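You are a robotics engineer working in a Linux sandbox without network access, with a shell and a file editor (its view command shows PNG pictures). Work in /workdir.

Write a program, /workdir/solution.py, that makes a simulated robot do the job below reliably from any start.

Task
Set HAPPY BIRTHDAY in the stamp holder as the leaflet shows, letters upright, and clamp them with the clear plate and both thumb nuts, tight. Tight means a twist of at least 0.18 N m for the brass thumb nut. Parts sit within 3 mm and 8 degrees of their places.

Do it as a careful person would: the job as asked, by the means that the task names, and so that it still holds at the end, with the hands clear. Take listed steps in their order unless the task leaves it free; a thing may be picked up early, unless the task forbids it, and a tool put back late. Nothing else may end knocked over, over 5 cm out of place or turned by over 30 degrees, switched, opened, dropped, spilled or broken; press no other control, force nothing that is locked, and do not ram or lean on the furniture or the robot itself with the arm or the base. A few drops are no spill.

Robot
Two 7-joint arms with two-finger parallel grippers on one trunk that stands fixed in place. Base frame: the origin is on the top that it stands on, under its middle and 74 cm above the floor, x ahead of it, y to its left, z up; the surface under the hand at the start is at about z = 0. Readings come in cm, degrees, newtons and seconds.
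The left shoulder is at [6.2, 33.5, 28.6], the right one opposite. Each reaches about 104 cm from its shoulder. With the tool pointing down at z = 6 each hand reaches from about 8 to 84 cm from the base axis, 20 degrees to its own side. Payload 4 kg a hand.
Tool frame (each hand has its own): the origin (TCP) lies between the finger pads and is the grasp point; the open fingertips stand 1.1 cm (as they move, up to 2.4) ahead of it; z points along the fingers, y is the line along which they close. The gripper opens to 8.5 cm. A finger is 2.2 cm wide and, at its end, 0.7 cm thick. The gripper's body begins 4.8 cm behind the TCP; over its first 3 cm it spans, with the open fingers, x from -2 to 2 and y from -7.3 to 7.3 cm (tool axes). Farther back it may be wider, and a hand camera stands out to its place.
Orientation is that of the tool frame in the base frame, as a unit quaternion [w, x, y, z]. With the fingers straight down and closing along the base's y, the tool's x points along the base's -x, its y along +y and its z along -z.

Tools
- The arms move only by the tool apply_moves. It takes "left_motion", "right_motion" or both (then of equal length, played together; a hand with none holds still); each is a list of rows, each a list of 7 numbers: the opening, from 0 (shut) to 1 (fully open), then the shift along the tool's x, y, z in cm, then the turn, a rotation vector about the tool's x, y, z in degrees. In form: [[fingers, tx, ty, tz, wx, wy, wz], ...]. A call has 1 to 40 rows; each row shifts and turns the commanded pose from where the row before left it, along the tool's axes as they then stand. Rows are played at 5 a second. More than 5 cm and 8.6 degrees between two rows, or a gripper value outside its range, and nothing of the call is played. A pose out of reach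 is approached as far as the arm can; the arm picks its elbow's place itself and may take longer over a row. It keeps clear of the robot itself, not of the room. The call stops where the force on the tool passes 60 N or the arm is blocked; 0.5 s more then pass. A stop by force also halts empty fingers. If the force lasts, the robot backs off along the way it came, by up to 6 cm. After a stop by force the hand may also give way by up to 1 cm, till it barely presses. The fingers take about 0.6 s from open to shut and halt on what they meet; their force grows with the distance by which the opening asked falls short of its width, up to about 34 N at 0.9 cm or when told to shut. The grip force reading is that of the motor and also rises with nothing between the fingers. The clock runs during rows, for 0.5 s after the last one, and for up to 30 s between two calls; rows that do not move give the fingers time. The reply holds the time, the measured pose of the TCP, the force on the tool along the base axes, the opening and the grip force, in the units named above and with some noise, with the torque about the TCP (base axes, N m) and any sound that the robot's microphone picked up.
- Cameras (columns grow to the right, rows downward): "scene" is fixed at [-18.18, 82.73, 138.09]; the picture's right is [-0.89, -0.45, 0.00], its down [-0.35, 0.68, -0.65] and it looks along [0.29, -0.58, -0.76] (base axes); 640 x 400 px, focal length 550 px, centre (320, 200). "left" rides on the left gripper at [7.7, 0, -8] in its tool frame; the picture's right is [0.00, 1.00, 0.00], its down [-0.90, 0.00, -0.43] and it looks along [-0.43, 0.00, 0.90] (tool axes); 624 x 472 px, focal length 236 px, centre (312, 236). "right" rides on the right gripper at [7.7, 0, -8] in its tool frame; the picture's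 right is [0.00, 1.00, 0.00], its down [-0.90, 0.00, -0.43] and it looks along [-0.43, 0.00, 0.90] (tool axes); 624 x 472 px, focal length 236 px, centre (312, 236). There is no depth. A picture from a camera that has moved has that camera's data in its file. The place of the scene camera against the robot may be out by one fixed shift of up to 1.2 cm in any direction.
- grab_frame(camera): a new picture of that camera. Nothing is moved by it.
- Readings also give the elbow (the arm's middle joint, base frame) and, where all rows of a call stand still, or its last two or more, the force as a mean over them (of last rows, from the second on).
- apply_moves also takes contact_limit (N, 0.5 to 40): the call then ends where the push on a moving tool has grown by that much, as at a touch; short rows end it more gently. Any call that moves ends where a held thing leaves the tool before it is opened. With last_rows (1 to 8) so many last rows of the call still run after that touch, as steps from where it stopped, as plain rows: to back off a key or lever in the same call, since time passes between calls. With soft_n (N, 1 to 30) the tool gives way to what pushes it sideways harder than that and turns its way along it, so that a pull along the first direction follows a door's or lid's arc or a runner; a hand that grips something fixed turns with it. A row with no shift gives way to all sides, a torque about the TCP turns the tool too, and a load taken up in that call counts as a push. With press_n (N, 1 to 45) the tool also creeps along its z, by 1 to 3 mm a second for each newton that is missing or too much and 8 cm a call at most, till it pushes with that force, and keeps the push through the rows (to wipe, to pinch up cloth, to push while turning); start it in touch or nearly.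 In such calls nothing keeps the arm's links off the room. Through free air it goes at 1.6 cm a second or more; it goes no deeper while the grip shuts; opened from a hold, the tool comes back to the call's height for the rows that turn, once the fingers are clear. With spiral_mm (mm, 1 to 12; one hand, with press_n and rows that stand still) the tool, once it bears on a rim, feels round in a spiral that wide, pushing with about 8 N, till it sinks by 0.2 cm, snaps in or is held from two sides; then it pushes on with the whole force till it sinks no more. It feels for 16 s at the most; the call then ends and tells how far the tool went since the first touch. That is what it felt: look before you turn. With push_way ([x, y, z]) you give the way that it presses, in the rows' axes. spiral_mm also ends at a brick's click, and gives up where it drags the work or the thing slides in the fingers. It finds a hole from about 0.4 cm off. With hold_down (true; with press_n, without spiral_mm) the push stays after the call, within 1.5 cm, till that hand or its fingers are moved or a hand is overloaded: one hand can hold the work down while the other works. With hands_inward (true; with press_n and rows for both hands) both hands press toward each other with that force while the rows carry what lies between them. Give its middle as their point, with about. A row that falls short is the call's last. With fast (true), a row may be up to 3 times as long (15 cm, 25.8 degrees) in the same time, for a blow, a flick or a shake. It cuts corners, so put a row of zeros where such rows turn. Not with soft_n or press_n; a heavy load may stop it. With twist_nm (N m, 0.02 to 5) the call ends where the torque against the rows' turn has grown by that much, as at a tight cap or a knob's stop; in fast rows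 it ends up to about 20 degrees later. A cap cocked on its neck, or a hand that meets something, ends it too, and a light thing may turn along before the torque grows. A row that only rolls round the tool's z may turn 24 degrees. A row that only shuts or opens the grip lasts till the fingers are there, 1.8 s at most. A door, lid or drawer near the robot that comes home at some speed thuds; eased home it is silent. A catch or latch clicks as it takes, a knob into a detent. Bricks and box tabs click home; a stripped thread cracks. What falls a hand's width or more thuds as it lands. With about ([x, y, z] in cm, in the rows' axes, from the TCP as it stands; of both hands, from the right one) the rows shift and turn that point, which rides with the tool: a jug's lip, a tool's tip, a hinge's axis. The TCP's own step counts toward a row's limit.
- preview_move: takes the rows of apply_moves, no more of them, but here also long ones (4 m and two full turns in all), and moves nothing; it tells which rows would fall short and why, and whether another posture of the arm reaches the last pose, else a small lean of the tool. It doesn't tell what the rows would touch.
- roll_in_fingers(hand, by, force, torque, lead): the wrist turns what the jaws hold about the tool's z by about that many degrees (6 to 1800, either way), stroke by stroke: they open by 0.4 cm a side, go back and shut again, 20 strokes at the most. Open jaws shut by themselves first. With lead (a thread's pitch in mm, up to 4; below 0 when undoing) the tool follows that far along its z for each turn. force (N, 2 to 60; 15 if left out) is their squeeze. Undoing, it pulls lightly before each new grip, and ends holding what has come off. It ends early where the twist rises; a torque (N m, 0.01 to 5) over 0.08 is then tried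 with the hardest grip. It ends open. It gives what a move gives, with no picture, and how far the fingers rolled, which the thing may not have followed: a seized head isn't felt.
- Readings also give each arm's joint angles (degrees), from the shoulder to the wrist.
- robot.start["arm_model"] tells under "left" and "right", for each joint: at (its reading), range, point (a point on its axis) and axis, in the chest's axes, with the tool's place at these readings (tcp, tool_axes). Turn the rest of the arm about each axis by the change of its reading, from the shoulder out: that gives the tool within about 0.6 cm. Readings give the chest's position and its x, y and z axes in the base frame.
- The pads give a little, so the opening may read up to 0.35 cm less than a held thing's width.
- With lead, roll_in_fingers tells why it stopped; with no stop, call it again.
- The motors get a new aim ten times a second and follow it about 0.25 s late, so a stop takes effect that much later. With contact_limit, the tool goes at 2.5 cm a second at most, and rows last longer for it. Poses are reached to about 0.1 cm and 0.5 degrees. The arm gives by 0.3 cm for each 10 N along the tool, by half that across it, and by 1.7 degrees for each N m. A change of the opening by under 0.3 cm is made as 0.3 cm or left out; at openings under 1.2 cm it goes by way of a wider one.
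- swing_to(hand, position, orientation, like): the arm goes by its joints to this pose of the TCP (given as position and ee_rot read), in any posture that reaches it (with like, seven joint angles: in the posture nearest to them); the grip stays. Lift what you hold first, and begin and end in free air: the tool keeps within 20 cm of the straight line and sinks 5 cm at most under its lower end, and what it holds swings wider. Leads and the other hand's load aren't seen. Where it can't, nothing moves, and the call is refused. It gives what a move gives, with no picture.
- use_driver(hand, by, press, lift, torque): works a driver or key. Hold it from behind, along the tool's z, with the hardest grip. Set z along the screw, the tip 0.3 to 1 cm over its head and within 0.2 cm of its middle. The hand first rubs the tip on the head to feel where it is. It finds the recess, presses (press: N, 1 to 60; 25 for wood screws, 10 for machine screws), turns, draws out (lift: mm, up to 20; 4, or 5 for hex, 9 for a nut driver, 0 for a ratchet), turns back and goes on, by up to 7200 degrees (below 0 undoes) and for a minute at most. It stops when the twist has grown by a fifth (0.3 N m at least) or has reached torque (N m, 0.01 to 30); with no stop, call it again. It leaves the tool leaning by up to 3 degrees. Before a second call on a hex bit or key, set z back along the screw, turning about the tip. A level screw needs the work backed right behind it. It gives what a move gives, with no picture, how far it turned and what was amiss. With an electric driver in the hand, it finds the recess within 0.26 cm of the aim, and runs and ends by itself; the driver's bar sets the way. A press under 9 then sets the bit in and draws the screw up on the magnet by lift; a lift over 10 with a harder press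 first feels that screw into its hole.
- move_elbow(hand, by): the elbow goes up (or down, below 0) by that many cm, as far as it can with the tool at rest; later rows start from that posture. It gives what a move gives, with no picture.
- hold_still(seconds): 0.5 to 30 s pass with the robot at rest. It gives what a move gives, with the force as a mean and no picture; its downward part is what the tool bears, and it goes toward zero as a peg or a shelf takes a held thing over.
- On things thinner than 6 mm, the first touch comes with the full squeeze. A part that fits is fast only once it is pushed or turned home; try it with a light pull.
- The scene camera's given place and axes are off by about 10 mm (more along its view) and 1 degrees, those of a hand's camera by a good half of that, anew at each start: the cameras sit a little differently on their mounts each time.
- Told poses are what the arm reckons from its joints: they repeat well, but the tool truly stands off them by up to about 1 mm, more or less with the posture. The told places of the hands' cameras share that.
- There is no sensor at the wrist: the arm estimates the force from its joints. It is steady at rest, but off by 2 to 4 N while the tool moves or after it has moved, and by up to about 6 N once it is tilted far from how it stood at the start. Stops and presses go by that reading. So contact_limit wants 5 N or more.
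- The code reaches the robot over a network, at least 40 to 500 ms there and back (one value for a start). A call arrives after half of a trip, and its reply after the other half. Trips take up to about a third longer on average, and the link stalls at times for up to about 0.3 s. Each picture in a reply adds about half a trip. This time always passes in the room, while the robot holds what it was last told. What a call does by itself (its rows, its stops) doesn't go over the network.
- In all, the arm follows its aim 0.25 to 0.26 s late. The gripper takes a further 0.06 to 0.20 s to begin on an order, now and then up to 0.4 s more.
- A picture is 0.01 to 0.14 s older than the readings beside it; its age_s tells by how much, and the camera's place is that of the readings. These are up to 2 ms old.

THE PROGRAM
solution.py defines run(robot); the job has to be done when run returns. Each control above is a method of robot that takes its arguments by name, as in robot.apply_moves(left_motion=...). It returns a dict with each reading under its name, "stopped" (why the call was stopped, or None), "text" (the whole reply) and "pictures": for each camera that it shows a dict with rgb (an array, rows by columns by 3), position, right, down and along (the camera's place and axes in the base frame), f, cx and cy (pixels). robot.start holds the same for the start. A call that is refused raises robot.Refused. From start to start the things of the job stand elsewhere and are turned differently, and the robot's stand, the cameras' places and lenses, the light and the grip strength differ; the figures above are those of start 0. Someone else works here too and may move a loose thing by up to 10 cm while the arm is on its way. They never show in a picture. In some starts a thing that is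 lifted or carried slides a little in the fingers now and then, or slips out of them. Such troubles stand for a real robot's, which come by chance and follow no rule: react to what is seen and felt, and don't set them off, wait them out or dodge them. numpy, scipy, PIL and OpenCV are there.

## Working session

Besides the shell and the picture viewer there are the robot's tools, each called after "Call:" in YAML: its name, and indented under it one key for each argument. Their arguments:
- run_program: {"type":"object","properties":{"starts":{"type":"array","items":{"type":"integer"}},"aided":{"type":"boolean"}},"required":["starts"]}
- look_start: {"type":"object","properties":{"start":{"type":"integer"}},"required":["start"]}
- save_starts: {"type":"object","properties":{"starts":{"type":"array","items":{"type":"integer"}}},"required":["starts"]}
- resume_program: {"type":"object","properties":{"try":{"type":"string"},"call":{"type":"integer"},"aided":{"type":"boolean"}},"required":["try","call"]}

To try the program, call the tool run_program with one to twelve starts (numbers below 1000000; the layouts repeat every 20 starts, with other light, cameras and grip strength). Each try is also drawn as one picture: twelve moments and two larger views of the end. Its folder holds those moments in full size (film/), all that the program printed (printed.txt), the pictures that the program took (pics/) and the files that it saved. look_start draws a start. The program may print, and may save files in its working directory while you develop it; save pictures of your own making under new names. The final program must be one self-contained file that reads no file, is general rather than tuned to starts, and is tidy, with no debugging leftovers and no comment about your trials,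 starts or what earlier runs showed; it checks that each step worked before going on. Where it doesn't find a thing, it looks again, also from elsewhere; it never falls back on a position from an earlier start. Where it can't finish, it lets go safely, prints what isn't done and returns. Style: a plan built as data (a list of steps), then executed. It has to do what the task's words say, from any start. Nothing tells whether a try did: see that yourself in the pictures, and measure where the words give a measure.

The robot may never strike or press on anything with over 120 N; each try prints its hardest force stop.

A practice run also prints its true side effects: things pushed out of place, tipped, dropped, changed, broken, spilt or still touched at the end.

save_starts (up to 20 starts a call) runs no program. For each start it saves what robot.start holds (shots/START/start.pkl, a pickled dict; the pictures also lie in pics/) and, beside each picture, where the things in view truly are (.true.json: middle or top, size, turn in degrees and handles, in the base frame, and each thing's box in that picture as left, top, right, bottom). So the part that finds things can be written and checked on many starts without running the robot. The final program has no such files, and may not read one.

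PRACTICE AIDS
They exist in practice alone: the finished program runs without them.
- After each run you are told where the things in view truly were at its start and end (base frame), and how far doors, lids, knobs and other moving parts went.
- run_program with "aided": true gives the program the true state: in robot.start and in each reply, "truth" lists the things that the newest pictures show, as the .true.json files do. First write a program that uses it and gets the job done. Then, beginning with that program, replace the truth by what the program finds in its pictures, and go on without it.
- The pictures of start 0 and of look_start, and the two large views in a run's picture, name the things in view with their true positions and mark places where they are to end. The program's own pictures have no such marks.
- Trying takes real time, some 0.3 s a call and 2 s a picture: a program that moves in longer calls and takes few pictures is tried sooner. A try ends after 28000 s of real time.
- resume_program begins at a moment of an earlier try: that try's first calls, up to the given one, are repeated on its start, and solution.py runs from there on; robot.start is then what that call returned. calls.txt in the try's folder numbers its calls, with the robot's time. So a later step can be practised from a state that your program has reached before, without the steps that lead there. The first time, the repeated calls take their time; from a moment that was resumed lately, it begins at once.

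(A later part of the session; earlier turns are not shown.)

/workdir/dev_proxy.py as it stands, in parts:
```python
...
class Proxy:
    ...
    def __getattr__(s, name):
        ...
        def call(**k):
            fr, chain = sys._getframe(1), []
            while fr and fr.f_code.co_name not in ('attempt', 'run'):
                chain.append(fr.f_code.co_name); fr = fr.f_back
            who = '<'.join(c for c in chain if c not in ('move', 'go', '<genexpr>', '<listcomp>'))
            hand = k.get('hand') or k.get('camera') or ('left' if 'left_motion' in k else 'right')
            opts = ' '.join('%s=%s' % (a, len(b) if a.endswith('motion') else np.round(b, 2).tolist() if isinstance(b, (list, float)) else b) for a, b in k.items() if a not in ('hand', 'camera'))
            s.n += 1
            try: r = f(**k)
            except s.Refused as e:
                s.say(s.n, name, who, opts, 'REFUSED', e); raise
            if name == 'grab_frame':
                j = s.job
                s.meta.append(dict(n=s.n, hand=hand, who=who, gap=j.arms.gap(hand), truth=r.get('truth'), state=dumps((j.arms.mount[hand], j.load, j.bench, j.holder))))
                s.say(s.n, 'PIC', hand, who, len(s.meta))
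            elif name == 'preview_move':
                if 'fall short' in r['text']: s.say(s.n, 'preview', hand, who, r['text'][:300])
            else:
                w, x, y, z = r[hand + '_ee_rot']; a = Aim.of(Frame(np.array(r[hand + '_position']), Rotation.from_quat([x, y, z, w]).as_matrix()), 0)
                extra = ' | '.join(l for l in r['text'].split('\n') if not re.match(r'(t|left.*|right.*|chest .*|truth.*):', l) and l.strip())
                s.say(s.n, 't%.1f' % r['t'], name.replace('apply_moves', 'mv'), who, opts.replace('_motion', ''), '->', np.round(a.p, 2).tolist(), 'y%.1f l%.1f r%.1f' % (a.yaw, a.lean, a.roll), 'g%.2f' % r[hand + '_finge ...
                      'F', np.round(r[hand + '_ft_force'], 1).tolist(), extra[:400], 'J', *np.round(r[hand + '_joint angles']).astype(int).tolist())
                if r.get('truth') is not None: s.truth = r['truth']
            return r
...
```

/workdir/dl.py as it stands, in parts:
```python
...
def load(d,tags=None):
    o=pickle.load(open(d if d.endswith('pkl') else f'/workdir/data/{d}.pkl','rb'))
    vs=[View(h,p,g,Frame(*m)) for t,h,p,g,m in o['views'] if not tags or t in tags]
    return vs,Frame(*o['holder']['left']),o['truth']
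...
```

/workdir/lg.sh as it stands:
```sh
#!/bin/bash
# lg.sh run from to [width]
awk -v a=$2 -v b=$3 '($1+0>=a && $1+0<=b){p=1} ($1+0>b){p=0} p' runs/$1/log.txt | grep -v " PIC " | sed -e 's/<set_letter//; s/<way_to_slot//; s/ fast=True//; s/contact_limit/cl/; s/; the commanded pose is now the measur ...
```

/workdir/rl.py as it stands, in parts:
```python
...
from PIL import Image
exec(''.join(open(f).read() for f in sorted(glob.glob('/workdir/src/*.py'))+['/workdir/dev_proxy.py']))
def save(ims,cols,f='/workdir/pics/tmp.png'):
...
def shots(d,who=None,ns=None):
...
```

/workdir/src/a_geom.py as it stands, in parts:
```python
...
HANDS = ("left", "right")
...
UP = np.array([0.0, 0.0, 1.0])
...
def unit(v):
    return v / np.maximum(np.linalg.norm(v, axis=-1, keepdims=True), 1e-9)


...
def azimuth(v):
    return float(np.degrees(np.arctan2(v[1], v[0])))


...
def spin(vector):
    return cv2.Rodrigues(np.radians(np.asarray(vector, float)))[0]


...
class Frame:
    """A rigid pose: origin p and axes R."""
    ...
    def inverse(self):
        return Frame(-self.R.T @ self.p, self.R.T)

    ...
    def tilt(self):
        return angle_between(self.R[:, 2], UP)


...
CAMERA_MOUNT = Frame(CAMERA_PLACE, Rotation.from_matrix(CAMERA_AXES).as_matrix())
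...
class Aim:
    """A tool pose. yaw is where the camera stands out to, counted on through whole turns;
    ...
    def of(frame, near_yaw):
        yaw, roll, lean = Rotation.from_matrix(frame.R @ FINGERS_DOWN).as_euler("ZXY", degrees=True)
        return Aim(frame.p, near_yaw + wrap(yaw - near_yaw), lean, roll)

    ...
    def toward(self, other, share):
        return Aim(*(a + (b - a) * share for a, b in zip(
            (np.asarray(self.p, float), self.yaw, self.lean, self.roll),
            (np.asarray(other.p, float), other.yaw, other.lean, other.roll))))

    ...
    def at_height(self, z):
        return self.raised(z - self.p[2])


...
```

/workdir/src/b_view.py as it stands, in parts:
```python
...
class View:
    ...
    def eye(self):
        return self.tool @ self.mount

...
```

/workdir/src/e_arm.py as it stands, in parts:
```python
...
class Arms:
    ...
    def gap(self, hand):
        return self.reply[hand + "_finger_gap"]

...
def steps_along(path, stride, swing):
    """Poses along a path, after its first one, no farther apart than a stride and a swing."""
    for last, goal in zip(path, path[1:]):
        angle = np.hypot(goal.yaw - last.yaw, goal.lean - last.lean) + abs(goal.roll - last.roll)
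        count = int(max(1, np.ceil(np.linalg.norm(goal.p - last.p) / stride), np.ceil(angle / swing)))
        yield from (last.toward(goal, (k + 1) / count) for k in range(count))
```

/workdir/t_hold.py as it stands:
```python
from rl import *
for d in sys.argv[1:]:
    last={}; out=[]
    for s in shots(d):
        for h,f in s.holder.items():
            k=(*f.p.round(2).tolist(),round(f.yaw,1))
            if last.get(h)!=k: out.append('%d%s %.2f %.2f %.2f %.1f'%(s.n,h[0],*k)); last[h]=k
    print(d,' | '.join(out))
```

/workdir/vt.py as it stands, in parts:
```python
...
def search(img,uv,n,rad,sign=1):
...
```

```bash
cd /workdir && cat > t_tr.py <<'EOF'
from rl import *
d=sys.argv[1]; name=sys.argv[2]; last=None
for s in shots(d):
    T=[(t['centre'],t['yaw'],t['tilt']) for t in s.truth if name in t['name']]
    if T!=last and T: print(s.n,s.view.hand[0],s.who[:30],T)
    last=T or last
EOF
python3 t_tr.py 012_start6 "letter p" | tail -n +12 | head -24; ./lg.sh 012_start6 123 156 170
```

```text
127 r look<look<put_down<recover [([45.1, -15.2, 3.5], -92.0, 0), ([45.2, -16.8, 3.5], -87.0, 0)]
147 r look<bring<set_letter [([28.9, 1.1, 8.2], -89.0, 1), ([29.0, -0.6, 8.2], -86.0, 2)]
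155 r look<set_letter [([28.9, 1.0, 3.6], -90.0, 0), ([28.9, -1.1, 3.6], -90.0, 0)]
175 l look<bring<put_down<recover [([28.9, 1.0, 3.6], -90.0, 0), ([29.0, -1.0, 3.6], -90.0, 0)]
222 r look<bring<put_down<recover [([29.0, 1.1, 3.7], -89.0, 7), ([29.0, -1.0, 3.6], -90.0, 0)]
245 r look<bring<put_down<recover [([29.0, 1.0, 3.7], -90.0, 4), ([28.9, -1.0, 3.6], -90.0, 3)]
249 r look<look<put_down<recover [([29.0, 1.0, 3.7], -90.0, 4), ([28.9, -1.0, 3.7], -90.0, 3)]
257 r look<bring<set_letter [([29.0, 1.0, 3.7], -90.0, 4), ([28.9, -1.0, 3.7], -90.0, 2)]
268 r look<bring<put_down<recover [([28.9, 1.0, 3.6], -90.0, 0), ([28.9, -0.9, 3.6], -90.0, 0)]
291 r look<bring<put_down<recover [([28.9, 1.0, 3.6], -90.0, 0), ([29.0, -0.9, 3.6], -90.0, 0)]
124 t216.0 mv lower<put_down<recover right=8 cl=7 -> [45.2, -16.97, 6.78] y-89.6 l9.9 r-0.1 g1.51 F [-0.7, -0.3, 0.7] STOP 7: the force on the tool changed by as much as 
125 t217.2 mv grip<release<put_down<recover right=1 -> [45.21, -16.96, 6.77] y-89.6 l9.9 r-0.1 g2.65 F [-0.4, 0.2, 0.2]  J 44 39 42 114 -52 47 -58
126 t218.8 mv release<put_down<recover right=4 -> [45.18, -17.01, 10.87] y-89.4 l9.9 r-0.1 g2.65 F [-1.2, 2.0, -1.8]  J 46 35 46 112 -46 51 -64
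129 t224.3 mv travel<look_from<inspect<put_down<recover right=19 -> [45.07, -16.69, 10.95] y108.3 l0.0 r-0.2 g8.48 F [1.6, 1.3, -0.8]  J 7 32 -22 107 17 44 70
132 t228.4 mv travel<look_from<inspect<put_down<recover right=12 -> [45.2, -16.73, 11.03] y13.1 l-0.0 r0.1 g8.48 F [-1.6, 1.1, -1.4]  J 23 30 1 107 -1 43 -8
135 t232.7 mv travel<look_from<inspect<put_down<recover right=12 -> [45.26, -16.7, 11.01] y-82.0 l0.2 r-0.2 g8.48 F [-1.2, 2.1, -0.3]  J 39 31 24 108 -18 45 -87
== set letter 4, P try 1 after call 136 cpu 9
138 t238.2 mv travel<take right=17 -> [45.18, -16.75, 9.51] y93.7 l0.0 r-0.3 g2.65 F [0.0, -0.3, -0.1]  J 0 36 -33 107 28 44 46
-- trouble
== set letter 4, P try 2 after call 139 cpu 9
141 t241.4 mv travel<take right=6 -> [45.19, -14.81, 10.18] y88.2 l10.2 r0.0 g2.65 F [0.2, -0.1, -1.6]  J 13 38 -28 100 30 56 32
143 t244.7 mv take right=6 cl=9 -> [45.15, -14.77, 6.05] y88.7 l10.1 r0.0 g2.65 F [-1.1, 0.0, -1.4]  J 14 42 -26 102 34 50 29
144 t246.0 mv grip<take right=1 -> [45.16, -14.78, 6.09] y88.7 l10.1 r0.0 g1.51 F [-0.8, 0.0, -1.3]  J 14 42 -26 102 34 50 29
145 t247.6 mv take right=2 cl=20 -> [45.11, -14.81, 8.05] y88.7 l10.1 r0.0 g1.51 F [0.6, 2.8, -1.9]  J 13 40 -28 102 33 53 30
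146 t250.6 mv travel<bring right=11 -> [28.91, 1.43, 10.82] y90.6 l9.9 r0.0 g1.51 F [1.5, 1.0, -1.5]  J 40 38 -31 100 27 59 7
148 t253.7 mv lower<seat right=12 cl=7 -> [29.0, 1.41, 7.72] y90.6 l9.9 r0.0 g1.51 F [-1.6, 0.5, -0.9] STOP 8: the force on the tool changed by as much as was asked; the 
149 t271.1 mv feel<seat right=3 press_n=8 spiral_mm=3 push_way=[0.17, 0.0, 0.99] -> [29.22, 1.15, 7.18] y89.8 l9.7 r0.1 g1.51 F [-4.7, 3.0, 6.7] the right tool went since
150 t272.2 mv seat right=2 -> [29.37, 0.91, 8.17] y89.3 l10.2 r-0.2 g1.51 F [-0.1, 1.1, -1.5]  J 40 41 -29 102 28 55 6
151 t274.4 mv lower<seat right=8 cl=7 -> [28.91, 1.38, 7.16] y91.5 l9.9 r0.1 g1.51 F [0.7, 0.0, -1.4] STOP 6: the force on the tool changed by as much as was asked; the c
152 t282.3 mv feel<seat right=3 press_n=8 spiral_mm=3 push_way=[0.17, 0.0, 0.99] -> [28.92, 1.19, 5.96] y90.6 l9.9 r0.0 g1.51 F [0.2, 1.3, 0.2] the right tool went since 
153 t283.4 mv grip<release right=1 -> [28.92, 1.18, 5.95] y90.6 l9.9 r0.0 g2.65 F [0.0, 0.8, -0.6]  J 42 43 -28 103 30 52 5
154 t285.0 mv release right=4 -> [28.91, 1.21, 10.09] y90.6 l9.8 r0.1 g2.65 F [-0.9, 2.5, -3.6]  J 40 39 -30 101 27 57 8
== set letter 5, Y try 0 after call 155 cpu 9
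156 t288.4 mv park<take right=10 -> [40.46, -36.86, 27.08] y60.2 l-0.1 r0.1 g2.65 F [-1.3, 1.4, -1.4]  J -22 9 -18 105 3 67 64
```

View /workdir/pics/tmp.png

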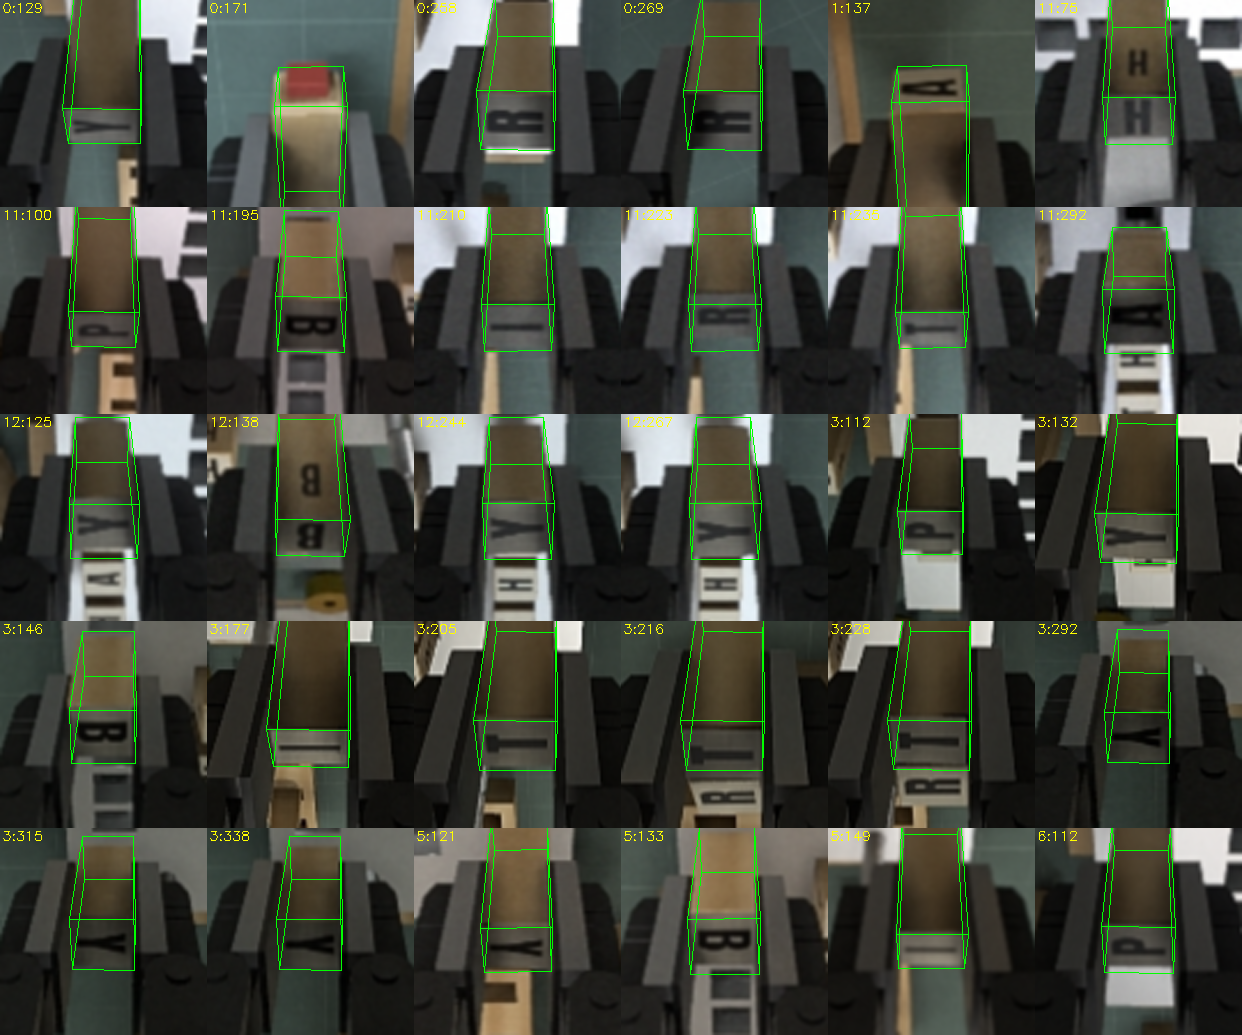

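```bash
cd /workdir
cat > t_cal.py <<'EOF'
from rl import *
for d in sorted(glob.glob('runs/01[12]*')):
    d=d[5:]; S=list(shots(d)); out=d
    pl=[t for s in S[:22] for t in s.truth if 'plate' in t['name']][0]['centre']; H=np.array([pl[0]-11.5,pl[1],3.2])
    for h in HANDS:
        s=[s for s in S if 'survey' in s.who and s.view.hand==h][0]; f=s.holder[h]; m=CAMERA_MOUNT.inverse()@s.view.mount
        out+=' | %s %s y%.2f m%s'%(h[0],(f.p-H).round(2),f.yaw,m.p.round(1))
    print(out)
EOF
python3 t_cal.py; ./lg.sh 012_start0 386 392 330; ./lg.sh 012_start1 186 236 250 | grep -v grip
```

```text
011_start12 | l [-0.01  0.06 -0.  ] y0.58 m[-0.2  0.2 -0.7] | r [0.06 0.02 0.  ] y-0.01 m[-0.4  0.3 -0.1]
011_start17 | l [0.03 0.   0.08] y0.24 m[-0.3  0.2  0.1] | r [ 0.02 -0.01 -0.1 ] y0.04 m[-0.4 -1.1  0.1]
011_start9 | l [-0.04  0.03  0.02] y0.16 m[-0.2 -0.1 -0.1] | r [-0.05 -0.04 -0.05] y-0.01 m[ 0.4  0.  -0.3]
012_start0 | l [-0.06 -0.01  0.01] y0.35 m[ 0.1  0.1 -0.3] | r [ 0.06  0.06 -0.03] y0.18 m[ 0.6 -0.4  0.4]
012_start1 | l [-0.06 -0.02  0.  ] y0.44 m[0.5 0.4 0.3] | r [ 0.01 -0.08 -0.01] y0.07 m[0.3 0.7 1. ]
012_start11 | l [ 0.01 -0.02  0.01] y0.31 m[ 0.   0.3 -0.4] | r [ 0.06 -0.04  0.01] y0.06 m[-0.   0.2 -0.8]
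012_start12 | l [-0.01  0.06 -0.01] y0.50 m[-0.2  0.2 -0.7] | r [0.07 0.02 0.01] y0.04 m[-0.5  0.3 -0.1]
012_start3 | l [-0.03  0.01  0.  ] y0.00 m[ 0.6 -0.1  1.1] | r [-0.06 -0.04 -0.06] y0.05 m[ 0.6  0.3 -1.4]
012_start5 | l [-0.01  0.06 -0.  ] y0.20 m[-0.2 -0.1 -0.5] | r [-0.13  0.06 -0.01] y-0.60 m[ 0.4 -0.2 -0.5]
012_start6 | l [ 0.02  0.03 -0.  ] y-0.04 m[-0.7 -0.2 -0.2] | r [-0.01  0.13 -0.08] y0.51 m[ 0.2  0.  -0.1]
012_start7 | l [0.05 0.03 0.01] y-0.09 m[-0.1 -0.1  0. ] | r [ 0.06  0.11 -0.09] y0.24 m[-0.2 -0.4  0.4]
== set letter 13, Y try 0 after call 386 cpu 22
387 t607.4 mv park<take right=15 -> [39.79, -46.83, 27.1] y58.2 l0.0 r-0.5 g2.60 F [-0.2, -0.6, -0.9] the right upper arm leant on something, up to 73 N | hardest press of base, trunk or arm so far: 47 N | stops so far: 1 | STOP 15: the arm was blocked (upper arm on something outside) J 100 -45 79 104 44 87 31
-- trouble
== set letter 13, Y try 1 after call 387 cpu 22
388 t608.8 mv park<take right=3 -> [40.1, -46.97, 27.18] y60.0 l0.1 r0.2 g2.60 F [0.0, -0.4, 0.3] hardest press of base, trunk or arm so far: 47 N | stops so far: 1 J 101 -45 79 103 44 89 33
389 t615.5 swing_to straighten<park<take position=[40.1, -46.97, 27.18] orientation=[-0.0, 0.87, 0.5, -0.0] like=[-21.76, 15.0, 0.0, 102.9, 0.0, 88.6, 81.76] -> [40.1, -46.99, 27.21] y60.3 l0.3 r0.2 g2.60 F [0.6, 0.3, 0.7] hardest press of base, trunk or arm so far: 47 N | stops so far: 1 J -33 11 -13 101 3 68 80
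391 t618.1 mv travel<take left=8 -> [37.61, 21.48, 10.89] y11.8 l20.2 r-0.1 g2.60 F [-1.1, -1.1, 1.9] hardest press of base, trunk or arm so far: 47 N | stops so far: 1 J 29 34 24 108 -22 62 -4
186 t247.1 mv travel<look_from<survey<find right=5 -> [34.06, -48.13, 16.13] y67.6 l0.1 r0.1 g8.52 F [-0.2, -0.2, 1.8] head pan, tilt: [-6.8, 59.7] J -59 18 -37 121 15 46 80
189 t249.6 mv travel<look_from<inspect<stand_up<find right=6 -> [20.19, -55.21, 11.01] y28.0 l0.1 r0.3 g8.52 F [-0.2, -0.5, 0.8] head pan, tilt: [-6.8, 59.7] J -75 16 -21 135 12 31 73
192 t253.3 mv travel<look_from<inspect<stand_up<find right=12 -> [18.59, -51.5, 11.04] y-66.9 l-0.1 r0.2 g8.52 F [-0.2, -1.5, 1.2] head pan, tilt: [-6.8, 59.7] J -62 11 -6 142 2 27 -13
195 t258.3 mv travel<look_from<inspect<stand_up<find right=18 -> [20.17, -55.25, 10.96] y-161.9 l0.1 r-0.3 g8.52 F [-1.8, -1.2, -0.6] head pan, tilt: [-6.8, 59.7] J -43 15 18 136 -9 30 -94
198 t269.3 mv travel<take<stand_up<find right=25 -> [19.9, -55.5, 8.73] y45.7 l30.1 r0.1 g2.64 F [0.2, -1.1, 1.8] head pan, tilt: [-6.8, 59.7] J -67 45 -61 136 68 71 -1
200 t273.8 mv take<stand_up<find right=7 cl=9 -> [20.25, -56.2, 4.1] y45.6 l30.7 r-1.3 g2.64 F [-0.2, -1.4, -0.6] the right upper arm leant on something, up to 79 N | head pan, tilt: [-6.8, 59.7] | hardest press of base, trunk or arm so far: 78 N | s
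-- trouble
== set letter 4, P try 2 after call 200 cpu 23
202 t276.4 mv travel<look_from<inspect<stand_up<find right=9 -> [20.15, -55.12, 10.99] y27.9 l-0.1 r0.1 g8.52 F [-1.2, -1.2, 0.5] head pan, tilt: [-6.8, 59.7] | hardest press of base, trunk or arm so far: 78 N | stops so far: 1 J -107 30 -66 134 44 4
205 t279.8 mv travel<look_from<inspect<stand_up<find right=12 -> [18.56, -51.59, 11.03] y-66.8 l-0.1 r0.1 g8.52 F [0.5, -0.9, 1.3] head pan, tilt: [-6.8, 59.7] | hardest press of base, trunk or arm so far: 78 N | stops so far: 1 J -94 16 -45 141 23 3
208 t284.7 mv travel<look_from<inspect<stand_up<find right=18 -> [20.07, -55.27, 10.99] y-161.8 l0.1 r-0.1 g8.52 F [-0.8, -1.7, 0.7] head pan, tilt: [-6.8, 59.7] | hardest press of base, trunk or arm so far: 78 N | stops so far: 1 J -50 15 10 136 -5 
211 t295.7 mv travel<take<stand_up<find right=25 -> [21.09, -54.61, 8.76] y47.0 l30.2 r-0.1 g2.57 F [0.4, -1.5, 0.5] head pan, tilt: [-6.8, 59.7] | hardest press of base, trunk or arm so far: 78 N | stops so far: 1 J -62 43 -57 136 66 69 -1
213 t299.0 mv take<stand_up<find right=7 cl=9 -> [21.18, -54.56, 3.26] y46.3 l30.1 r0.0 g2.57 F [-1.5, -0.3, 0.2] head pan, tilt: [-6.8, 59.7] | hardest press of base, trunk or arm so far: 78 N | stops so far: 1 J -57 53 -50 137 77 67 -12
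215 t301.6 mv take<stand_up<find right=3 cl=20 -> [21.16, -54.58, 5.3] y46.5 l30.1 r-0.0 g1.49 F [0.7, -0.2, -0.2] head pan, tilt: [-6.8, 59.7] | hardest press of base, trunk or arm so far: 78 N | stops so far: 1 J -58 49 -52 137 73 67 -8
216 t305.2 mv travel<bring<put_down<stand_up<find right=15 -> [16.06, -21.14, 7.74] y0.4 l29.7 r0.1 g1.49 F [-0.2, -1.2, 1.5] head pan, tilt: [-6.8, 59.7] | hardest press of base, trunk or arm so far: 78 N | stops so far: 1 J -12 42 -52 136 20 43 -56
218 t308.1 mv lower<put_down<stand_up<find right=8 cl=7 -> [16.14, -21.07, 4.76] y-0.1 l30.3 r-0.1 g1.49 F [0.2, -0.1, 2.1] head pan, tilt: [-6.8, 59.7] | hardest press of base, trunk or arm so far: 78 N | stops so far: 1 | STOP 8: the force on the t
220 t310.6 mv release<put_down<stand_up<find right=4 -> [16.17, -21.08, 10.25] y0.0 l30.0 r-0.1 g2.57 F [-0.1, -1.4, -1.2] head pan, tilt: [-6.8, 59.7] | hardest press of base, trunk or arm so far: 78 N | stops so far: 1 J -14 38 -55 134 16 48 -54
222 t314.4 mv travel<look_from<inspect<stand_up<find right=15 -> [20.92, -14.32, 10.98] y139.1 l0.1 r-0.1 g8.52 F [0.0, -1.3, 1.0] head pan, tilt: [-6.8, 59.7] | hardest press of base, trunk or arm so far: 78 N | stops so far: 1 J -5 51 -92 138 61 64
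225 t319.4 mv travel<look_from<inspect<stand_up<find right=18 -> [7.48, -11.75, 10.98] y-50.9 l0.0 r0.1 g8.52 F [0.0, -1.0, 1.2] head pan, tilt: [-6.8, 59.7] | hardest press of base, trunk or arm so far: 78 N | stops so far: 1 J 68 11 -20 143 8 27 -1
228 t324.4 mv travel<look_from<survey<find right=15 -> [33.99, -9.09, 16.21] y89.9 l-0.1 r0.2 g8.52 F [-1.6, -1.3, -1.2] head pan, tilt: [-6.8, 59.7] | hardest press of base, trunk or arm so far: 78 N | stops so far: 1 J -9 47 -82 112 50 69 -3
231 t326.5 mv travel<look_from<survey<find right=5 -> [34.03, -19.06, 16.24] y89.8 l0.2 r-0.0 g8.52 F [-0.9, -0.3, -0.2] head pan, tilt: [-6.8, 59.7] | hardest press of base, trunk or arm so far: 78 N | stops so far: 1 J -29 46 -90 121 51 69 5
234 t328.6 mv travel<look_from<survey<find right=5 -> [34.03, -29.08, 16.18] y89.8 l0.2 r-0.0 g8.52 F [-0.1, -0.8, 0.7] head pan, tilt: [-6.8, 59.7] | hardest press of base, trunk or arm so far: 78 N | stops so far: 1 J -50 50 -97 126 53 72 17
```

```bash
cd /workdir
cat > t_ik.py <<'EOF'
from rl import *
import re
from scipy.optimize import least_squares
def model(n,h):
    s=pickle.load(open(f'shots/{n%20}/start.pkl','rb')); m=s['arm_model'][h]; c=np.array(s['chest position'])
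    return dict(at=np.array(m['at']),P=np.array(m['point'])+c,A=unit(np.array(m['axis'])),tcp=Frame(np.array(m['tcp'])+c,Rotation.from_matrix(np.array(m['tool_axes']).T).as_matrix()),rng=np.array(m['range']))
def fk(m,q):
    R,p=np.eye(3),np.zeros(3); P=[];A=[]
    for k in range(7):
        P.append(R@m['P'][k]+p); A.append(R@m['A'][k]); r=spin(A[-1]*(q[k]-m['at'][k])); R=r@R; p=r@(p-P[-1])+P[-1]
    return Frame(p,R)@m['tcp'],np.array(P),np.array(A)
def jac(m,q):
    f,P,A=fk(m,q); return f,np.vstack([np.cross(A,f.p-P).T/100,A.T]),P
def swivel(m,q):
    f,P,A=fk(m,q); r=unit(P[5]-P[1]); e=P[3]-P[1]; e-=r*(e@r); u=unit(UP-r*r[2])
    return np.degrees(np.arctan2(e@np.cross(u,r),e@u))
def moves():
    out=[]
    for d in sorted(glob.glob('runs/012*')):
        n=int(d.split('start')[1]); last={}; M={h:model(n,h) for h in HANDS}
        for l in open(d+'/log.txt'):
            g=re.match(r'(\d+) t([\d.]+) (\w+) (\S+) (?:(left|right)=(\d+))?.*J ([-\d ]+)$',l.strip())
            if not g: continue
            h=g[5] or h; q=np.array(g[7].split(),float)
            if h in last and g[3]=='mv' and 'stopped' not in l: out.append(dict(d=d[5:],n=int(g[1]),h=h,m=M[h],q0=last[h],q1=q,rows=int(g[6]),who=g[4],dt=float(g[2])-t))
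            last[h]=q; t=float(g[2])
    return out
def aim_of(m,h,q):
    f,P,A=fk(m,q); return Aim.of(f,azimuth(P[5]-P[1])+np.sign(m['A'][6][2])*q[6])
def path_of(mv):
    a,b=(aim_of(mv['m'],mv['h'],mv[k]) for k in ('q0','q1'))
    if 'travel' in mv['who'] or 'park' in mv['who']:
        return list(steps_along([a,a.at_height(max(a.p[2],14)),b.at_height(max(b.p[2],14)),b],2.5,5))
    return list(steps_along([a,b],2.5,5))
def follow(m,q,path,w=np.ones(7),extra=None):
    q=q.copy()
    for a in path:
        g=a.frame
        for it in range(2):
            f,J,P=jac(m,q); e=np.r_[(g.p-f.p)/100,Rotation.from_matrix(g.R@f.R.T).as_rotvec()]
            Jp=(J*w).T@np.linalg.inv((J*w)@J.T+1e-6*np.eye(6)); q+=np.degrees(Jp@e)
    return q
if __name__=='__main__':
    MV=moves(); pickle.dump([{k:v for k,v in m.items() if k!='m'} for m in MV],open('/tmp/mv.pkl','wb'))
    big=[m for m in MV if m['rows']>=5 and ('travel' in m['who'] or 'park' in m['who'])]; print(len(MV),len(big))
    E=[]
    for mv in big[::3]:
        q=follow(mv['m'],mv['q0'],path_of(mv)); s=[swivel(mv['m'],x) for x in (mv['q0'],mv['q1'],q)]
        E.append(s[2]-s[1])
        if len(E)%6==0: print(mv['d'],mv['n'],mv['h'][0],mv['q0'].astype(int),mv['q1'].astype(int),q.round().astype(int),np.round(s))
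    E=np.abs(E); print(np.percentile(E,[50,75,90,97,100]).round(1))
EOF
python3 t_ik.py
```

```text
1356 590
012_start0 50 r [105  29  68 123 -36  52 -54] [ 27  22 -30 122  18  40  23] [ 75  20  32 124 -16  40  59] [ 30. -12.  11.]
012_start0 123 r [-10  10  15 102  -3  68  86] [ 32  30  50 128 -39  58  -3] [ 10  24  19 127 -27  49 -20] [ 3. 24.  7.]
012_start0 203 l [ 14  37 -26  98  20  50 -27] [  30   34   -1   99    1   47 -105] [  30   34   -2   99    1   47 -105] [17.  1.  2.]
012_start0 275 r [ 70  55  50  75 -42  69 -48] [ 40  49 -22  76  31  61  78] [ 59  47  15  77   0  56 100] [ 39. -18.  10.]
012_start0 352 r [  1  15  -6 119   2  45  81] [-10  15   0 119   0  45  96] [-12  15  -2 119   1  45  95] [-2. -0. -1.]
012_start1 13 l [ 93  41  34  80 -11  79  39] [131  32  70 127 -45  27   8] [124  26  57 127 -25  21 -12] [-22. -33. -23.]
012_start1 65 r [-32  11 -25 127   7  43  89] [-41  14 -17 122   6  45  90] [-41  14 -17 122   6  45  90] [-6. -5. -5.]
012_start1 142 l [ 30  36 -11 105  11  42  43] [ 22  33 -21 104  16  46  71] [ 22  33 -20 104  16  46  71] [ 7. 12. 12.]
012_start1 202 r [-60  51 -50 138  78  66 -11] [-107   30  -66  134   44   42   36] [-110   35  -74  134   50   47   28] [-38. -31. -38.]
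012_start1 267 r [-81  44 -87 121  49  66  41] [ -7  40 -74 112  44  63   4] [ -7  39 -72 112  43  62   5] [-52. -43. -42.]
012_start11 50 r [108  26  55 120 -28  48 -63] [ 32  27 -40 118  25  44  15] [ 77  22  20 120 -11  41  52] [ 23. -19.   7.]
012_start11 127 l [-12   1  -2 113   0  66  70] [ 25  20 -26 130  16  33  69] [ 25  20 -26 130  16  33  69] [ 0. 10. 10.]
012_start11 194 r [ 70  47  67 115 -54  57 -51] [ 91  30  30 112 -21  43  42] [ 91  30  30 112 -21  43  42] [44. 15. 15.]
012_start11 274 l [ 12  10  28 128  -6  44 104] [ 34  25  57 137 -25  42  47] [ 21  20  38 137 -15  39  33] [ -5. -23. -13.]
012_start12 30 l [  2  24 -23 107  12  51  60] [-11  22 -22 111  11  48  74] [-11  22 -22 111  11  48  74] [11.  9.  9.]
012_start12 99 r [ 31  44   3  84  -2  52 -88] [ 23  35 -36 107  28  47  16] [ 23  35 -36 107  28  47  16] [  1. -21. -21.]
012_start12 188 r [ 13  30  10 116  -9  35  -6] [ 40  28 -15 114  12  39  27] [ 40  28 -16 114  12  39  27] [ 4. -8. -8.]
012_start12 275 r [-9 14  4 96 -1 69 74] [ 34  39 -10  95   8  47  44] [ 34  39 -11  95   8  47  44] [ 1. -7. -8.]
012_start3 52 r [ 45  35 -36 102  26  51  16] [ 32  34 -32  95  20  57  19] [ 32  34 -33  95  20  57  19] [-21. -19. -19.]
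012_start3 138 l [ 66  27   5 116   3  45  27] [ 16   6  48 109  -4  67  94] [ 15   6  46 109  -4  67  94] [-2. -6. -6.]
012_start3 215 l [ 45  28 -26 126  24  41   2] [ 46  46  -7  80  -3  61 -50] [ 46  46  -7  80  -3  61 -50] [13.  6.  6.]
012_start3 314 r [ 40  34   6 108  -5  39  59] [ 70  25   3 118  -2  38  25] [ 70  25   3 118  -2  38  25] [3. 1. 1.]
012_start5 30 l [-31  21 -46 119  20  48  63] [-45  21 -43 118  19  48  75] [-45  21 -44 118  19  48  75] [17. 16. 17.]
012_start5 103 r [ 45  39 -25  98  21  48  10] [ 19  22 -13 130  18  48  12] [ 19  22 -13 130  18  48  12] [-17.  -6.  -6.]
012_start5 194 l [ 60  26   2 118   6  45  27] [ 21  29  30 118 -23  39  -4] [ 22  29  31 118 -24  39  -3] [ -0. -14. -15.]
012_start6 6 l [ 53  18   9  94  -3  68 106] [ 57  18   8 117  -4  45  89] [ 58  18  10 117  -5  45  90] [-3. -2. -3.]
012_start6 61 r [ -9  24 -43 114  22  50  45] [-25  21 -44 118  20  48  60] [-25  21 -44 118  20  48  60] [-18. -17. -17.]
012_start6 146 r [ 13  40 -28 102  33  53  30] [ 40  38 -31 100  27  59   7] [ 39  38 -32 100  28  59   6] [-19. -20. -21.]
012_start6 274 r [ 20  41 -24  94  20  50  39] [ 20  41 -24  94  20  50  39] [ 20  41 -24  94  20  50  39] [-17. -17. -17.]
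012_start7 52 r [ 24  32 -54 118  36  48   3] [  6  32 -54 108  31  56  15] [  6  32 -54 108  31  56  15] [-28. -28. -28.]
012_start7 132 l [ 62  37 -10  97  12  56  12] [  7   1  17 113   0  67  70] [  9   1  19 113   0  67  70] [ 7. -0. -0.]
012_start7 209 l [ 57  30 -17 112  15  50   8] [ 30  23   7 128 -33  42 -43] [ 31  23   8 128 -34  42 -42] [ 9. -2. -3.]
[ 0.5  4.5 18.4 29.6 50.5]
```

```bash
cd /workdir
cat > t_ik2.py <<'EOF'
from t_ik import *
for n,q in [(0,[100,-45,79,104,44,87,31]),(1,[-60,51,-50,138,78,66,-11])]:
    print(n,fk(model(n,'right'),np.array(q,float))[1][3].round(1))
for l in open('runs/012_start1/log.txt'):
    if 'blocked' in l:
        g=re.search(r'J ([-\d ]+)$',l.strip()); q=np.array(g[1].split(),float); print(l[:8],q,fk(model(1,'right'),q)[1][3].round(1))
MV=moves()
for fast in (False,True):
    big=[m for m in MV if m['rows']>=5 and ('travel' in m['who'] or 'park' in m['who']) and ('bring' not in m['who'])==fast][::2]
    R=[]
    for mv in big:
        p=path_of(mv); q=follow(mv['m'],mv['q0'],p); e=swivel(mv['m'],q)-swivel(mv['m'],mv['q1'])
        R.append((abs(e),abs(mv['q1'][6]-mv['q0'][6])/max(mv['rows']-3,1)))
        if not fast and abs(e)>6: print(mv['d'],mv['n'],mv['rows'],len(p),mv['q0'].astype(int),mv['q1'].astype(int),q.round().astype(int))
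    R=np.array(R); print(fast,len(R),np.percentile(R[:,0],[50,75,90,97,100]).round(1))
    for a,b in ((0,4),(4,7),(7,9),(9,11),(11,20)):
        k=(R[:,1]>=a)&(R[:,1]<b)
        if k.any(): print('  j7/row',a,b,k.sum(),np.percentile(R[k,0],[50,90]).round(1))
EOF
python3 t_ik2.py; grep -h -B1 -A1 move_elbow runs/010_start{0,9}/calls.txt | head -12; sed -n '1,2p;12,14p' runs/010_start0/log.txt; grep -n "def lift_elbow" -A12 runs/010_start0/solution.py
```

```text
0 [ 12.1 -61.7  58.8]
1 [ 21.5 -61.4  55.4]
200 t273 [-60.  51. -50. 138.  78.  66. -11.] [ 21.5 -61.4  55.4]
237 t331 [-64.  50. -97. 126.  52.  72.  28.] [ 18.8 -62.1  56.1]
251 t341 [-72.  48. -94. 124.  52.  70.  34.] [ 14.4 -62.7  57.2]
265 t352 [-81.  44. -87. 121.  49.  66.  41.] [  9.4 -61.6  59.3]
279 t364 [-83.  43. -86. 120.  48.  66.  41.] [  8.3 -61.1  59.8]
012_start0 169 40 60 [ 61  42  39 128  47 -18  97] [  60   24   33  107  -16   53 -101] [ 72  28  52 107 -27  57 -90]
012_start0 190 18 26 [  66   79   40   50    2  102 -131] [  5  36  -6 114 -49  36 -58] [ 15  36   8 114 -58  42 -51]
012_start0 396 16 21 [ 28  37  22 109 -23  58  -3] [ 90  35  40 112 -61  37 -99] [  82   32   28  112  -53   31 -106]
012_start11 143 18 26 [ 51  48   7  92 -39  59 -44] [ 101   68   -8   66   43   98 -153] [ 122   72   39   67    9   86 -129]
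012_start5 199 14 20 [ 20  31  30 118 -25  37  -3] [103  36  69 124 -46  51 -96] [  89   26   45  124  -30   40 -114]
012_start5 248 20 28 [ 12  31  28 119 -12  42  47] [ 92  28  51 127 -50  38 -95] [  84   25   39  127  -43   33 -103]
012_start6 111 14 19 [ 12  23  23 134 -21  36  -2] [ 87  32  51 120 -51  43 -92] [  67   26   22  119  -32   32 -111]
False 68 [ 0.4  0.6  4.1 16.1 44.1]
  j7/row 0 4 39 [0.3 0.7]
  j7/row 4 7 21 [0.3 0.7]
  j7/row 7 9 8 [ 7.  25.2]
True 228 [ 0.5  8.8 20.2 32.9 72.2]
  j7/row 0 4 35 [0.4 0.8]
  j7/row 4 7 53 [ 0.3 11.4]
  j7/row 7 9 64 [ 0.3 17.8]
  j7/row 9 11 37 [ 3.7 19.4]
  j7/row 11 20 39 [10.2 25.3]
44 47.3 s grab_frame
45 49.5 s move_elbow
46 51.0 s apply_moves
right [ 38. -32.  28.] -60 True err [-0.03 -0.06  0.01] [0.2 0.  0.3] dt 2.6 strain 0.00 [ 36   3  37 109  -2  68 -58] sw -3 [  9. -32.  71.]
left [35.  2. 26.] -150 True err [-0.02  0.04  0.03] [0.  0.2 0.3] dt 1.6 strain 0.00 [ 53  18   8  94  -2  68 106] sw -2 [14. 23. 69.]
left [39.  33.  16.7] -90 True err [-0.02 -0.03 -0.01] [0. 0. 0.] dt 1.3 strain 0.00 [ 22  15  27 120  -9  47 100] sw -7 [16. 30. 69.]
left [40.  33.  27.2] -90 True err [-0.05 -0.03 -0.01] [0.  0.2 0. ] dt 1.3 strain 0.00 [ 24   7  27 107  -3  67  94] sw -4 [11. 32. 70.]
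right [28.9 -9.2 14. ] 132 True err [-0.01  0.04 -0.02] [ 0.1 -0.  -0.1] dt 3.4 strain 0.00 [ 46  17   0 122   0  41  86] sw 0 [ 15. -24.  69.]
610:    def lift_elbow(self, hand):
611-        """Bring the elbow back up when it has drifted out to the side."""
612-        if abs(self.swivel(hand)) > 30:
613-            try:
614-                self.note(hand, self.robot.move_elbow(hand=hand, by=15), [self.aim[hand]])
615-            except self.robot.Refused:
616-                pass
617-import time,pickle
618-def run(robot):
619-    A=Arms(robot); V=[]; LOG=open('log.txt','w'); print({h:round(A.aim[h].yaw) for h in HANDS})
620-    def look(h,tag):
621-        r=robot.grab_frame(camera=h); p=r['pictures'][h]
622-        V.append((tag,h,p,A.gap(h),r.get('truth'))); return View(h,p,A.gap(h),A.mount[h])
```

```bash
cd /workdir && cat > t_ik2.py <<'EOF'
from t_ik import *
MV=moves(); R=[]
for mv in [m for m in MV if m['rows']>=5 and ('travel' in m['who'] or 'park' in m['who'])]:
    fast='bring' not in mv['who']; m=mv['m']
    a,b=(aim_of(m,mv['h'],mv[k]) for k in ('q0','q1'))
    up,over=a.at_height(max(a.p[2],14)),b.at_height(max(b.p[2],14))
    p=[a]+[up]*(2 if up.p[2]>a.p[2]+.5 else 0)+[over,over,b]+([b] if 'travel' in mv['who'] else [])
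    rows=list(steps_along(p,*((8,15) if fast else (4.8,8.3))))
    if len(rows)!=mv['rows']: continue
    q=mv['q0']; last=a; top=np.zeros(7); Q=[]
    for r in rows:
        n=follow(m,q,[last.toward(r,.34),last.toward(r,.67),r]); top=np.maximum(top,np.abs(n-q)); q=n; last=r; Q.append(q)
    e=swivel(m,q)-swivel(m,mv['q1']); R.append((abs(e),fast,*top,np.abs(np.array(Q)[:,6]).max(),abs(q[6]-mv['q0'][6]),mv['dt']-.2*len(rows)))
R=np.array(R); print(len(R)); pickle.dump(R,open('/tmp/R.pkl','wb'))
for name,v,edges in (('j7 step',R[:,8],(0,4,6,7,8,9,10,11,12,14,16,30)),('max step',R[:,2:9].max(1),(0,6,8,9,10,11,12,14,16,30)),('j7 max',R[:,9],(0,40,60,80,90,100,110,180)),('j7 change',R[:,10],(0,20,40,60,70,80,90,100,120,300))):
    print(name)
    for a,b in zip(edges,edges[1:]):
        k=(v>=a)&(v<b)
        if k.any(): print('  ',a,b,k.sum(),np.percentile(R[k,0],[50,90,100]).round(1),'extra time',np.median(R[k,11]).round(1))
EOF
python3 t_ik2.py
```

```text
541
j7 step
   0 4 73 [0.3 0.6 2.8] extra time 1.0
   4 6 64 [ 0.3  0.7 50.6] extra time 1.0
   6 7 60 [0.3 0.7 1.7] extra time 1.0
   7 8 43 [0.2 0.5 0.7] extra time 1.1
   8 9 43 [0.2 0.6 1.8] extra time 1.1
   9 10 25 [0.2 0.9 2.8] extra time 1.1
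   10 11 25 [ 0.2  1.2 44.3] extra time 1.1
   11 12 32 [0.4 2.2 7.8] extra time 1.0
   12 14 63 [ 5.8 25.8 37.4] extra time 1.0
   14 16 28 [10.  17.4 35.3] extra time 1.3
   16 30 80 [11.9 31.8 72.2] extra time 1.5
max step
   0 6 47 [0.2 0.6 0.9] extra time 0.8
   6 8 122 [0.3 0.6 1.1] extra time 1.1
   8 9 61 [ 0.2  0.6 50.6] extra time 1.1
   9 10 33 [0.2 0.6 1. ] extra time 1.1
   10 11 38 [ 0.2  0.8 44.3] extra time 1.1
   11 12 40 [0.3 1.5 4. ] extra time 1.0
   12 14 72 [ 2.5 24.7 37.4] extra time 1.1
   14 16 37 [ 8.1 17.2 35.3] extra time 1.2
   16 30 86 [11.3 31.  72.2] extra time 1.4
j7 max
   0 40 104 [ 0.3  3.4 14.3] extra time 1.0
   40 60 144 [ 0.4 12.  26.1] extra time 1.1
   60 80 151 [ 0.4 17.1 49.9] extra time 1.1
   80 90 51 [ 0.4  9.5 31.9] extra time 1.1
   90 100 43 [ 0.5 10.  50.6] extra time 1.1
   100 110 24 [ 1.1 29.7 59.6] extra time 1.4
   110 180 24 [ 8.4 36.7 72.2] extra time 1.3
j7 change
   0 20 210 [ 0.2  0.6 50.6] extra time 1.1
   20 40 76 [0.3 0.9 8.1] extra time 1.0
   40 60 81 [ 0.6 12.6 17.7] extra time 1.0
   60 70 29 [ 2.2 14.1 33.6] extra time 1.1
   70 80 36 [ 0.5 14.8 24.3] extra time 1.1
   80 90 24 [ 3.  11.3 44.3] extra time 1.2
   90 100 11 [ 3.8 12.5 18.3] extra time 1.4
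   100 120 34 [17.  30.7 37.4] extra time 1.0
   120 300 40 [13.7 35.8 72.2] extra time 1.6
```

```bash
cd /workdir
python3 - <<'EOF'
s=open('dev_proxy.py').read()
s=s.replace("(t|left.*|right.*|chest .*|truth.*):","(t|left.*|right.*|chest .*|truth.*|head pan.*|stops so far):")
open('dev_proxy.py','w').write(s)
EOF
sed -i 's/ | cut -c1-/ | sed -e "s\/head pan[^]]*] *|*\/\/; s\/hardest press.*far: [0-9]*\/\/; s\/the force on the tool changed.*got\/touch\/; s\/look_from<\/\/" | cut -c1-/' lg.sh
python3 t_tr.py 012_start0 "letter p" | tail -5 | cut -c1-150; echo; python3 t_tr.py 012_start1 "letter p" | cut -c1-150 | tail -12; python3 t_tr.py 012_start1 "letter a" | cut -c1-150 | tail -9;  ./lg.sh 012_start1 113 133 150 | grep -v inspect; echo; ./lg.sh 012_start7 156 181 130
```

```text
140 r look<set_letter [([28.8, -7.1, 3.6], -90.0, 0), ([28.9, -9.2, 3.9], -90.0, 8)]
149 l look<bring<set_letter [([28.8, -7.1, 3.6], -90.0, 0), ([28.9, -9.2, 3.9], -90.0, 9)]
269 r look<bring<put_down<recover [([28.9, -7.0, 3.6], -90.0, 0), ([29.0, -9.2, 3.9], -90.0, 9)]
298 l look<set_letter [([28.9, -7.1, 3.6], -90.0, 0), ([29.0, -9.2, 3.9], -90.0, 9)]
401 l look<set_letter [([28.9, -7.0, 3.6], -90.0, 0), ([29.0, -9.2, 3.9], -90.0, 9)]

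4 l look<find_holder [([31.8, 6.9, 3.5], 161.0, 0), ([26.9, -52.7, 0.8], 137.0, 90)]
100 r look<bring<set_letter [([23.8, -7.0, 8.3], -91.0, 1), ([26.9, -52.7, 0.8], 137.0, 90)]
104 r look<set_letter [([23.9, -7.0, 3.6], -90.0, 0), ([26.9, -52.7, 0.8], 137.0, 90)]
122 r look<look<look_from<inspect<st [([23.9, -7.0, 3.6], -90.0, 0), ([20.2, -55.1, 0.8], 135.0, 90)]
203 r look<look<look_from<inspect<st [([23.9, -7.0, 3.6], -90.0, 0), ([20.3, -55.3, 0.8], 136.0, 90)]
217 r look<bring<put_down<stand_up<f [([23.9, -7.0, 3.6], -90.0, 0), ([15.0, -21.1, 5.3], 90.0, 90)]
223 r look<look<look_from<inspect<st [([23.9, -7.0, 3.6], -90.0, 0), ([15.1, -21.1, 2.3], 90.0, 90)]
4 l look<find_holder [([45.8, -23.5, 2.5], 2.0, 54), ([41.6, -2.9, 3.5], -57.0, 0)]
87 l look<bring<set_letter [([45.8, -23.5, 2.5], 2.0, 54), ([23.8, -5.0, 8.1], -90.0, 1)]
91 l look<set_letter [([45.8, -23.5, 2.5], 2.0, 54), ([23.9, -5.0, 3.6], -90.0, 0)]
137 l look<bring<put_down<stand_up<f [([41.1, 7.0, 5.2], -67.0, 84), ([23.9, -5.0, 3.6], -90.0, 0)]
143 l look<look<look_from<inspect<st [([41.2, 7.0, 2.3], -88.0, 90), ([23.9, -5.0, 3.6], -90.0, 0)]
157 l look<bring<put_down<stand_up<f [([41.0, 6.9, 6.4], -90.0, 1), ([23.9, -5.0, 3.6], -90.0, 0)]
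161 l look<look<put_down<stand_up<fi [([41.0, 6.9, 3.5], -90.0, 0), ([23.9, -5.0, 3.6], -90.0, 0)]
115 t144.2 mv travel<take<stand_up<find right=24 -> [27.64, -52.01, 8.76] y48.1 l29.8 r0.1 g2.64 F [-0.6, 0.5, 0.0] J 3 32 23 129 26 38 43
117 t147.5 mv take<stand_up<find right=7 cl=9 -> [27.6, -52.04, 3.29] y48.1 l30.3 r-0.2 g2.64 F [-0.8, -2.2, 2.1] J 4 41 23 130 27 27 38
118 t148.5 mv grip<take<stand_up<find right=1 -> [27.6, -52.04, 3.3] y48.1 l30.1 r-0.1 g0.00 F [-0.9, -2.0, 2.1] J 4 41 23 130 27 27 38
119 t149.5 mv grip<take<stand_up<find right=1 -> [27.59, -52.04, 3.29] y48.1 l30.1 r-0.1 g2.59 F [-0.9, -2.0, 2.1] J 4 41 23 130 27 27 38
-- trouble
== set letter 4, P try 1 after call 119 cpu 11
129 t165.5 mv park<take<stand_up<find right=15 -> [35.06, -47.04, 27.19] y60.0 l0.0 r0.0 g8.52 F [-1.4, -0.2, -0.6] J -51 6 -28 108 3 67 82
131 t169.6 mv travel<take<stand_up<find left=11 -> [44.84, -23.7, 7.55] y0.8 l-30.1 r6.2 g2.57 F [-1.6, 0.8, 1.6] J 81 63 31 59 3 56 -68
133 t172.1 mv take<stand_up<find left=5 cl=9 -> [44.66, -23.75, 4.35] y0.8 l-30.1 r6.2 g2.57 F [1.4, 1.6, 2.0] J 81 65 31 60 3 53 -70

== set letter 7, I try 0 after call 156 cpu 9
157 t221.5 mv park<take<set_aside right=11 -> [35.18, -41.81, 27.23] y60.1 l0.1 r-0.2 g2.61 F [1.7, -0.9, -1.0]  J -12 2 5 111 0 6
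159 t223.9 mv travel<take<set_aside left=7 -> [23.48, 35.85, 10.86] y-6.1 l20.4 r0.2 g2.61 F [-0.7, 0.4, 2.7]  J 14 21 22 134 -4 4
-- trouble
== set letter 7, I try 1 after call 160 cpu 9
162 t226.3 mv travel<take<set_aside left=6 -> [23.41, 35.9, 10.78] y-5.6 l20.1 r0.2 g2.61 F [-1.3, 0.5, 1.2]  J 14 20 22 135 -4 46
-- trouble
== set letter 7, I try 2 after call 163 cpu 9
165 t228.9 mv travel<take<set_aside left=6 -> [23.44, 35.85, 10.75] y-5.6 l20.1 r0.2 g2.61 F [-0.8, -0.8, -1.0]  J 13 20 22 135 -4
167 t231.9 mv take<set_aside left=6 cl=9 -> [23.54, 35.83, 5.96] y-5.6 l20.0 r0.2 g2.61 F [-0.6, -0.6, 2.4]  J 10 29 18 137 -8 35 
168 t232.9 mv grip<take<set_aside left=1 -> [23.53, 35.83, 5.95] y-5.6 l19.9 r0.1 g1.47 F [-1.0, -0.8, 2.5]  J 10 29 18 137 -8 35 
169 t234.3 mv take<set_aside left=2 cl=20 -> [23.48, 35.84, 7.9] y-5.6 l20.0 r0.2 g1.47 F [0.6, 0.7, -0.4]  J 12 26 20 136 -6 39 1
170 t237.5 mv travel<bring<put_down<set_aside left=13 -> [36.8, 14.49, 9.06] y25.1 l20.0 r-0.0 g1.47 F [-1.4, -0.4, 1.0]  J 31 35 
172 t240.3 mv lower<put_down<set_aside left=8 cl=7 -> [36.84, 14.56, 5.92] y25.1 l20.1 r-0.1 g1.47 F [-2.0, 0.6, 4.5]  J 30 39 16 
173 t241.3 mv grip<release<put_down<set_aside left=1 -> [36.81, 14.57, 5.69] y25.1 l20.1 r-0.1 g2.61 F [-2.4, -0.3, 0.6]  J 30 39 
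174 t242.7 mv release<put_down<set_aside left=4 -> [36.84, 14.56, 10.6] y25.1 l20.0 r-0.2 g2.61 F [0.0, -0.9, -1.4]  J 32 33 18 10
177 t246.3 mv travel<take left=12 -> [36.15, 13.92, 10.07] y-65.2 l10.0 r0.0 g2.61 F [-0.4, -0.1, 0.9]  J 38 30 3 112 5 47 26
-- trouble
== set letter 7, I try 3 after call 178 cpu 10
180 t248.8 mv travel<take left=6 -> [36.33, 13.75, 10.82] y-65.2 l20.0 r0.1 g2.61 F [-0.1, 0.9, 2.5]  J 42 35 4 103 8 61 22
-- trouble
== set letter 7, I try 4 after call 181 cpu 11
```

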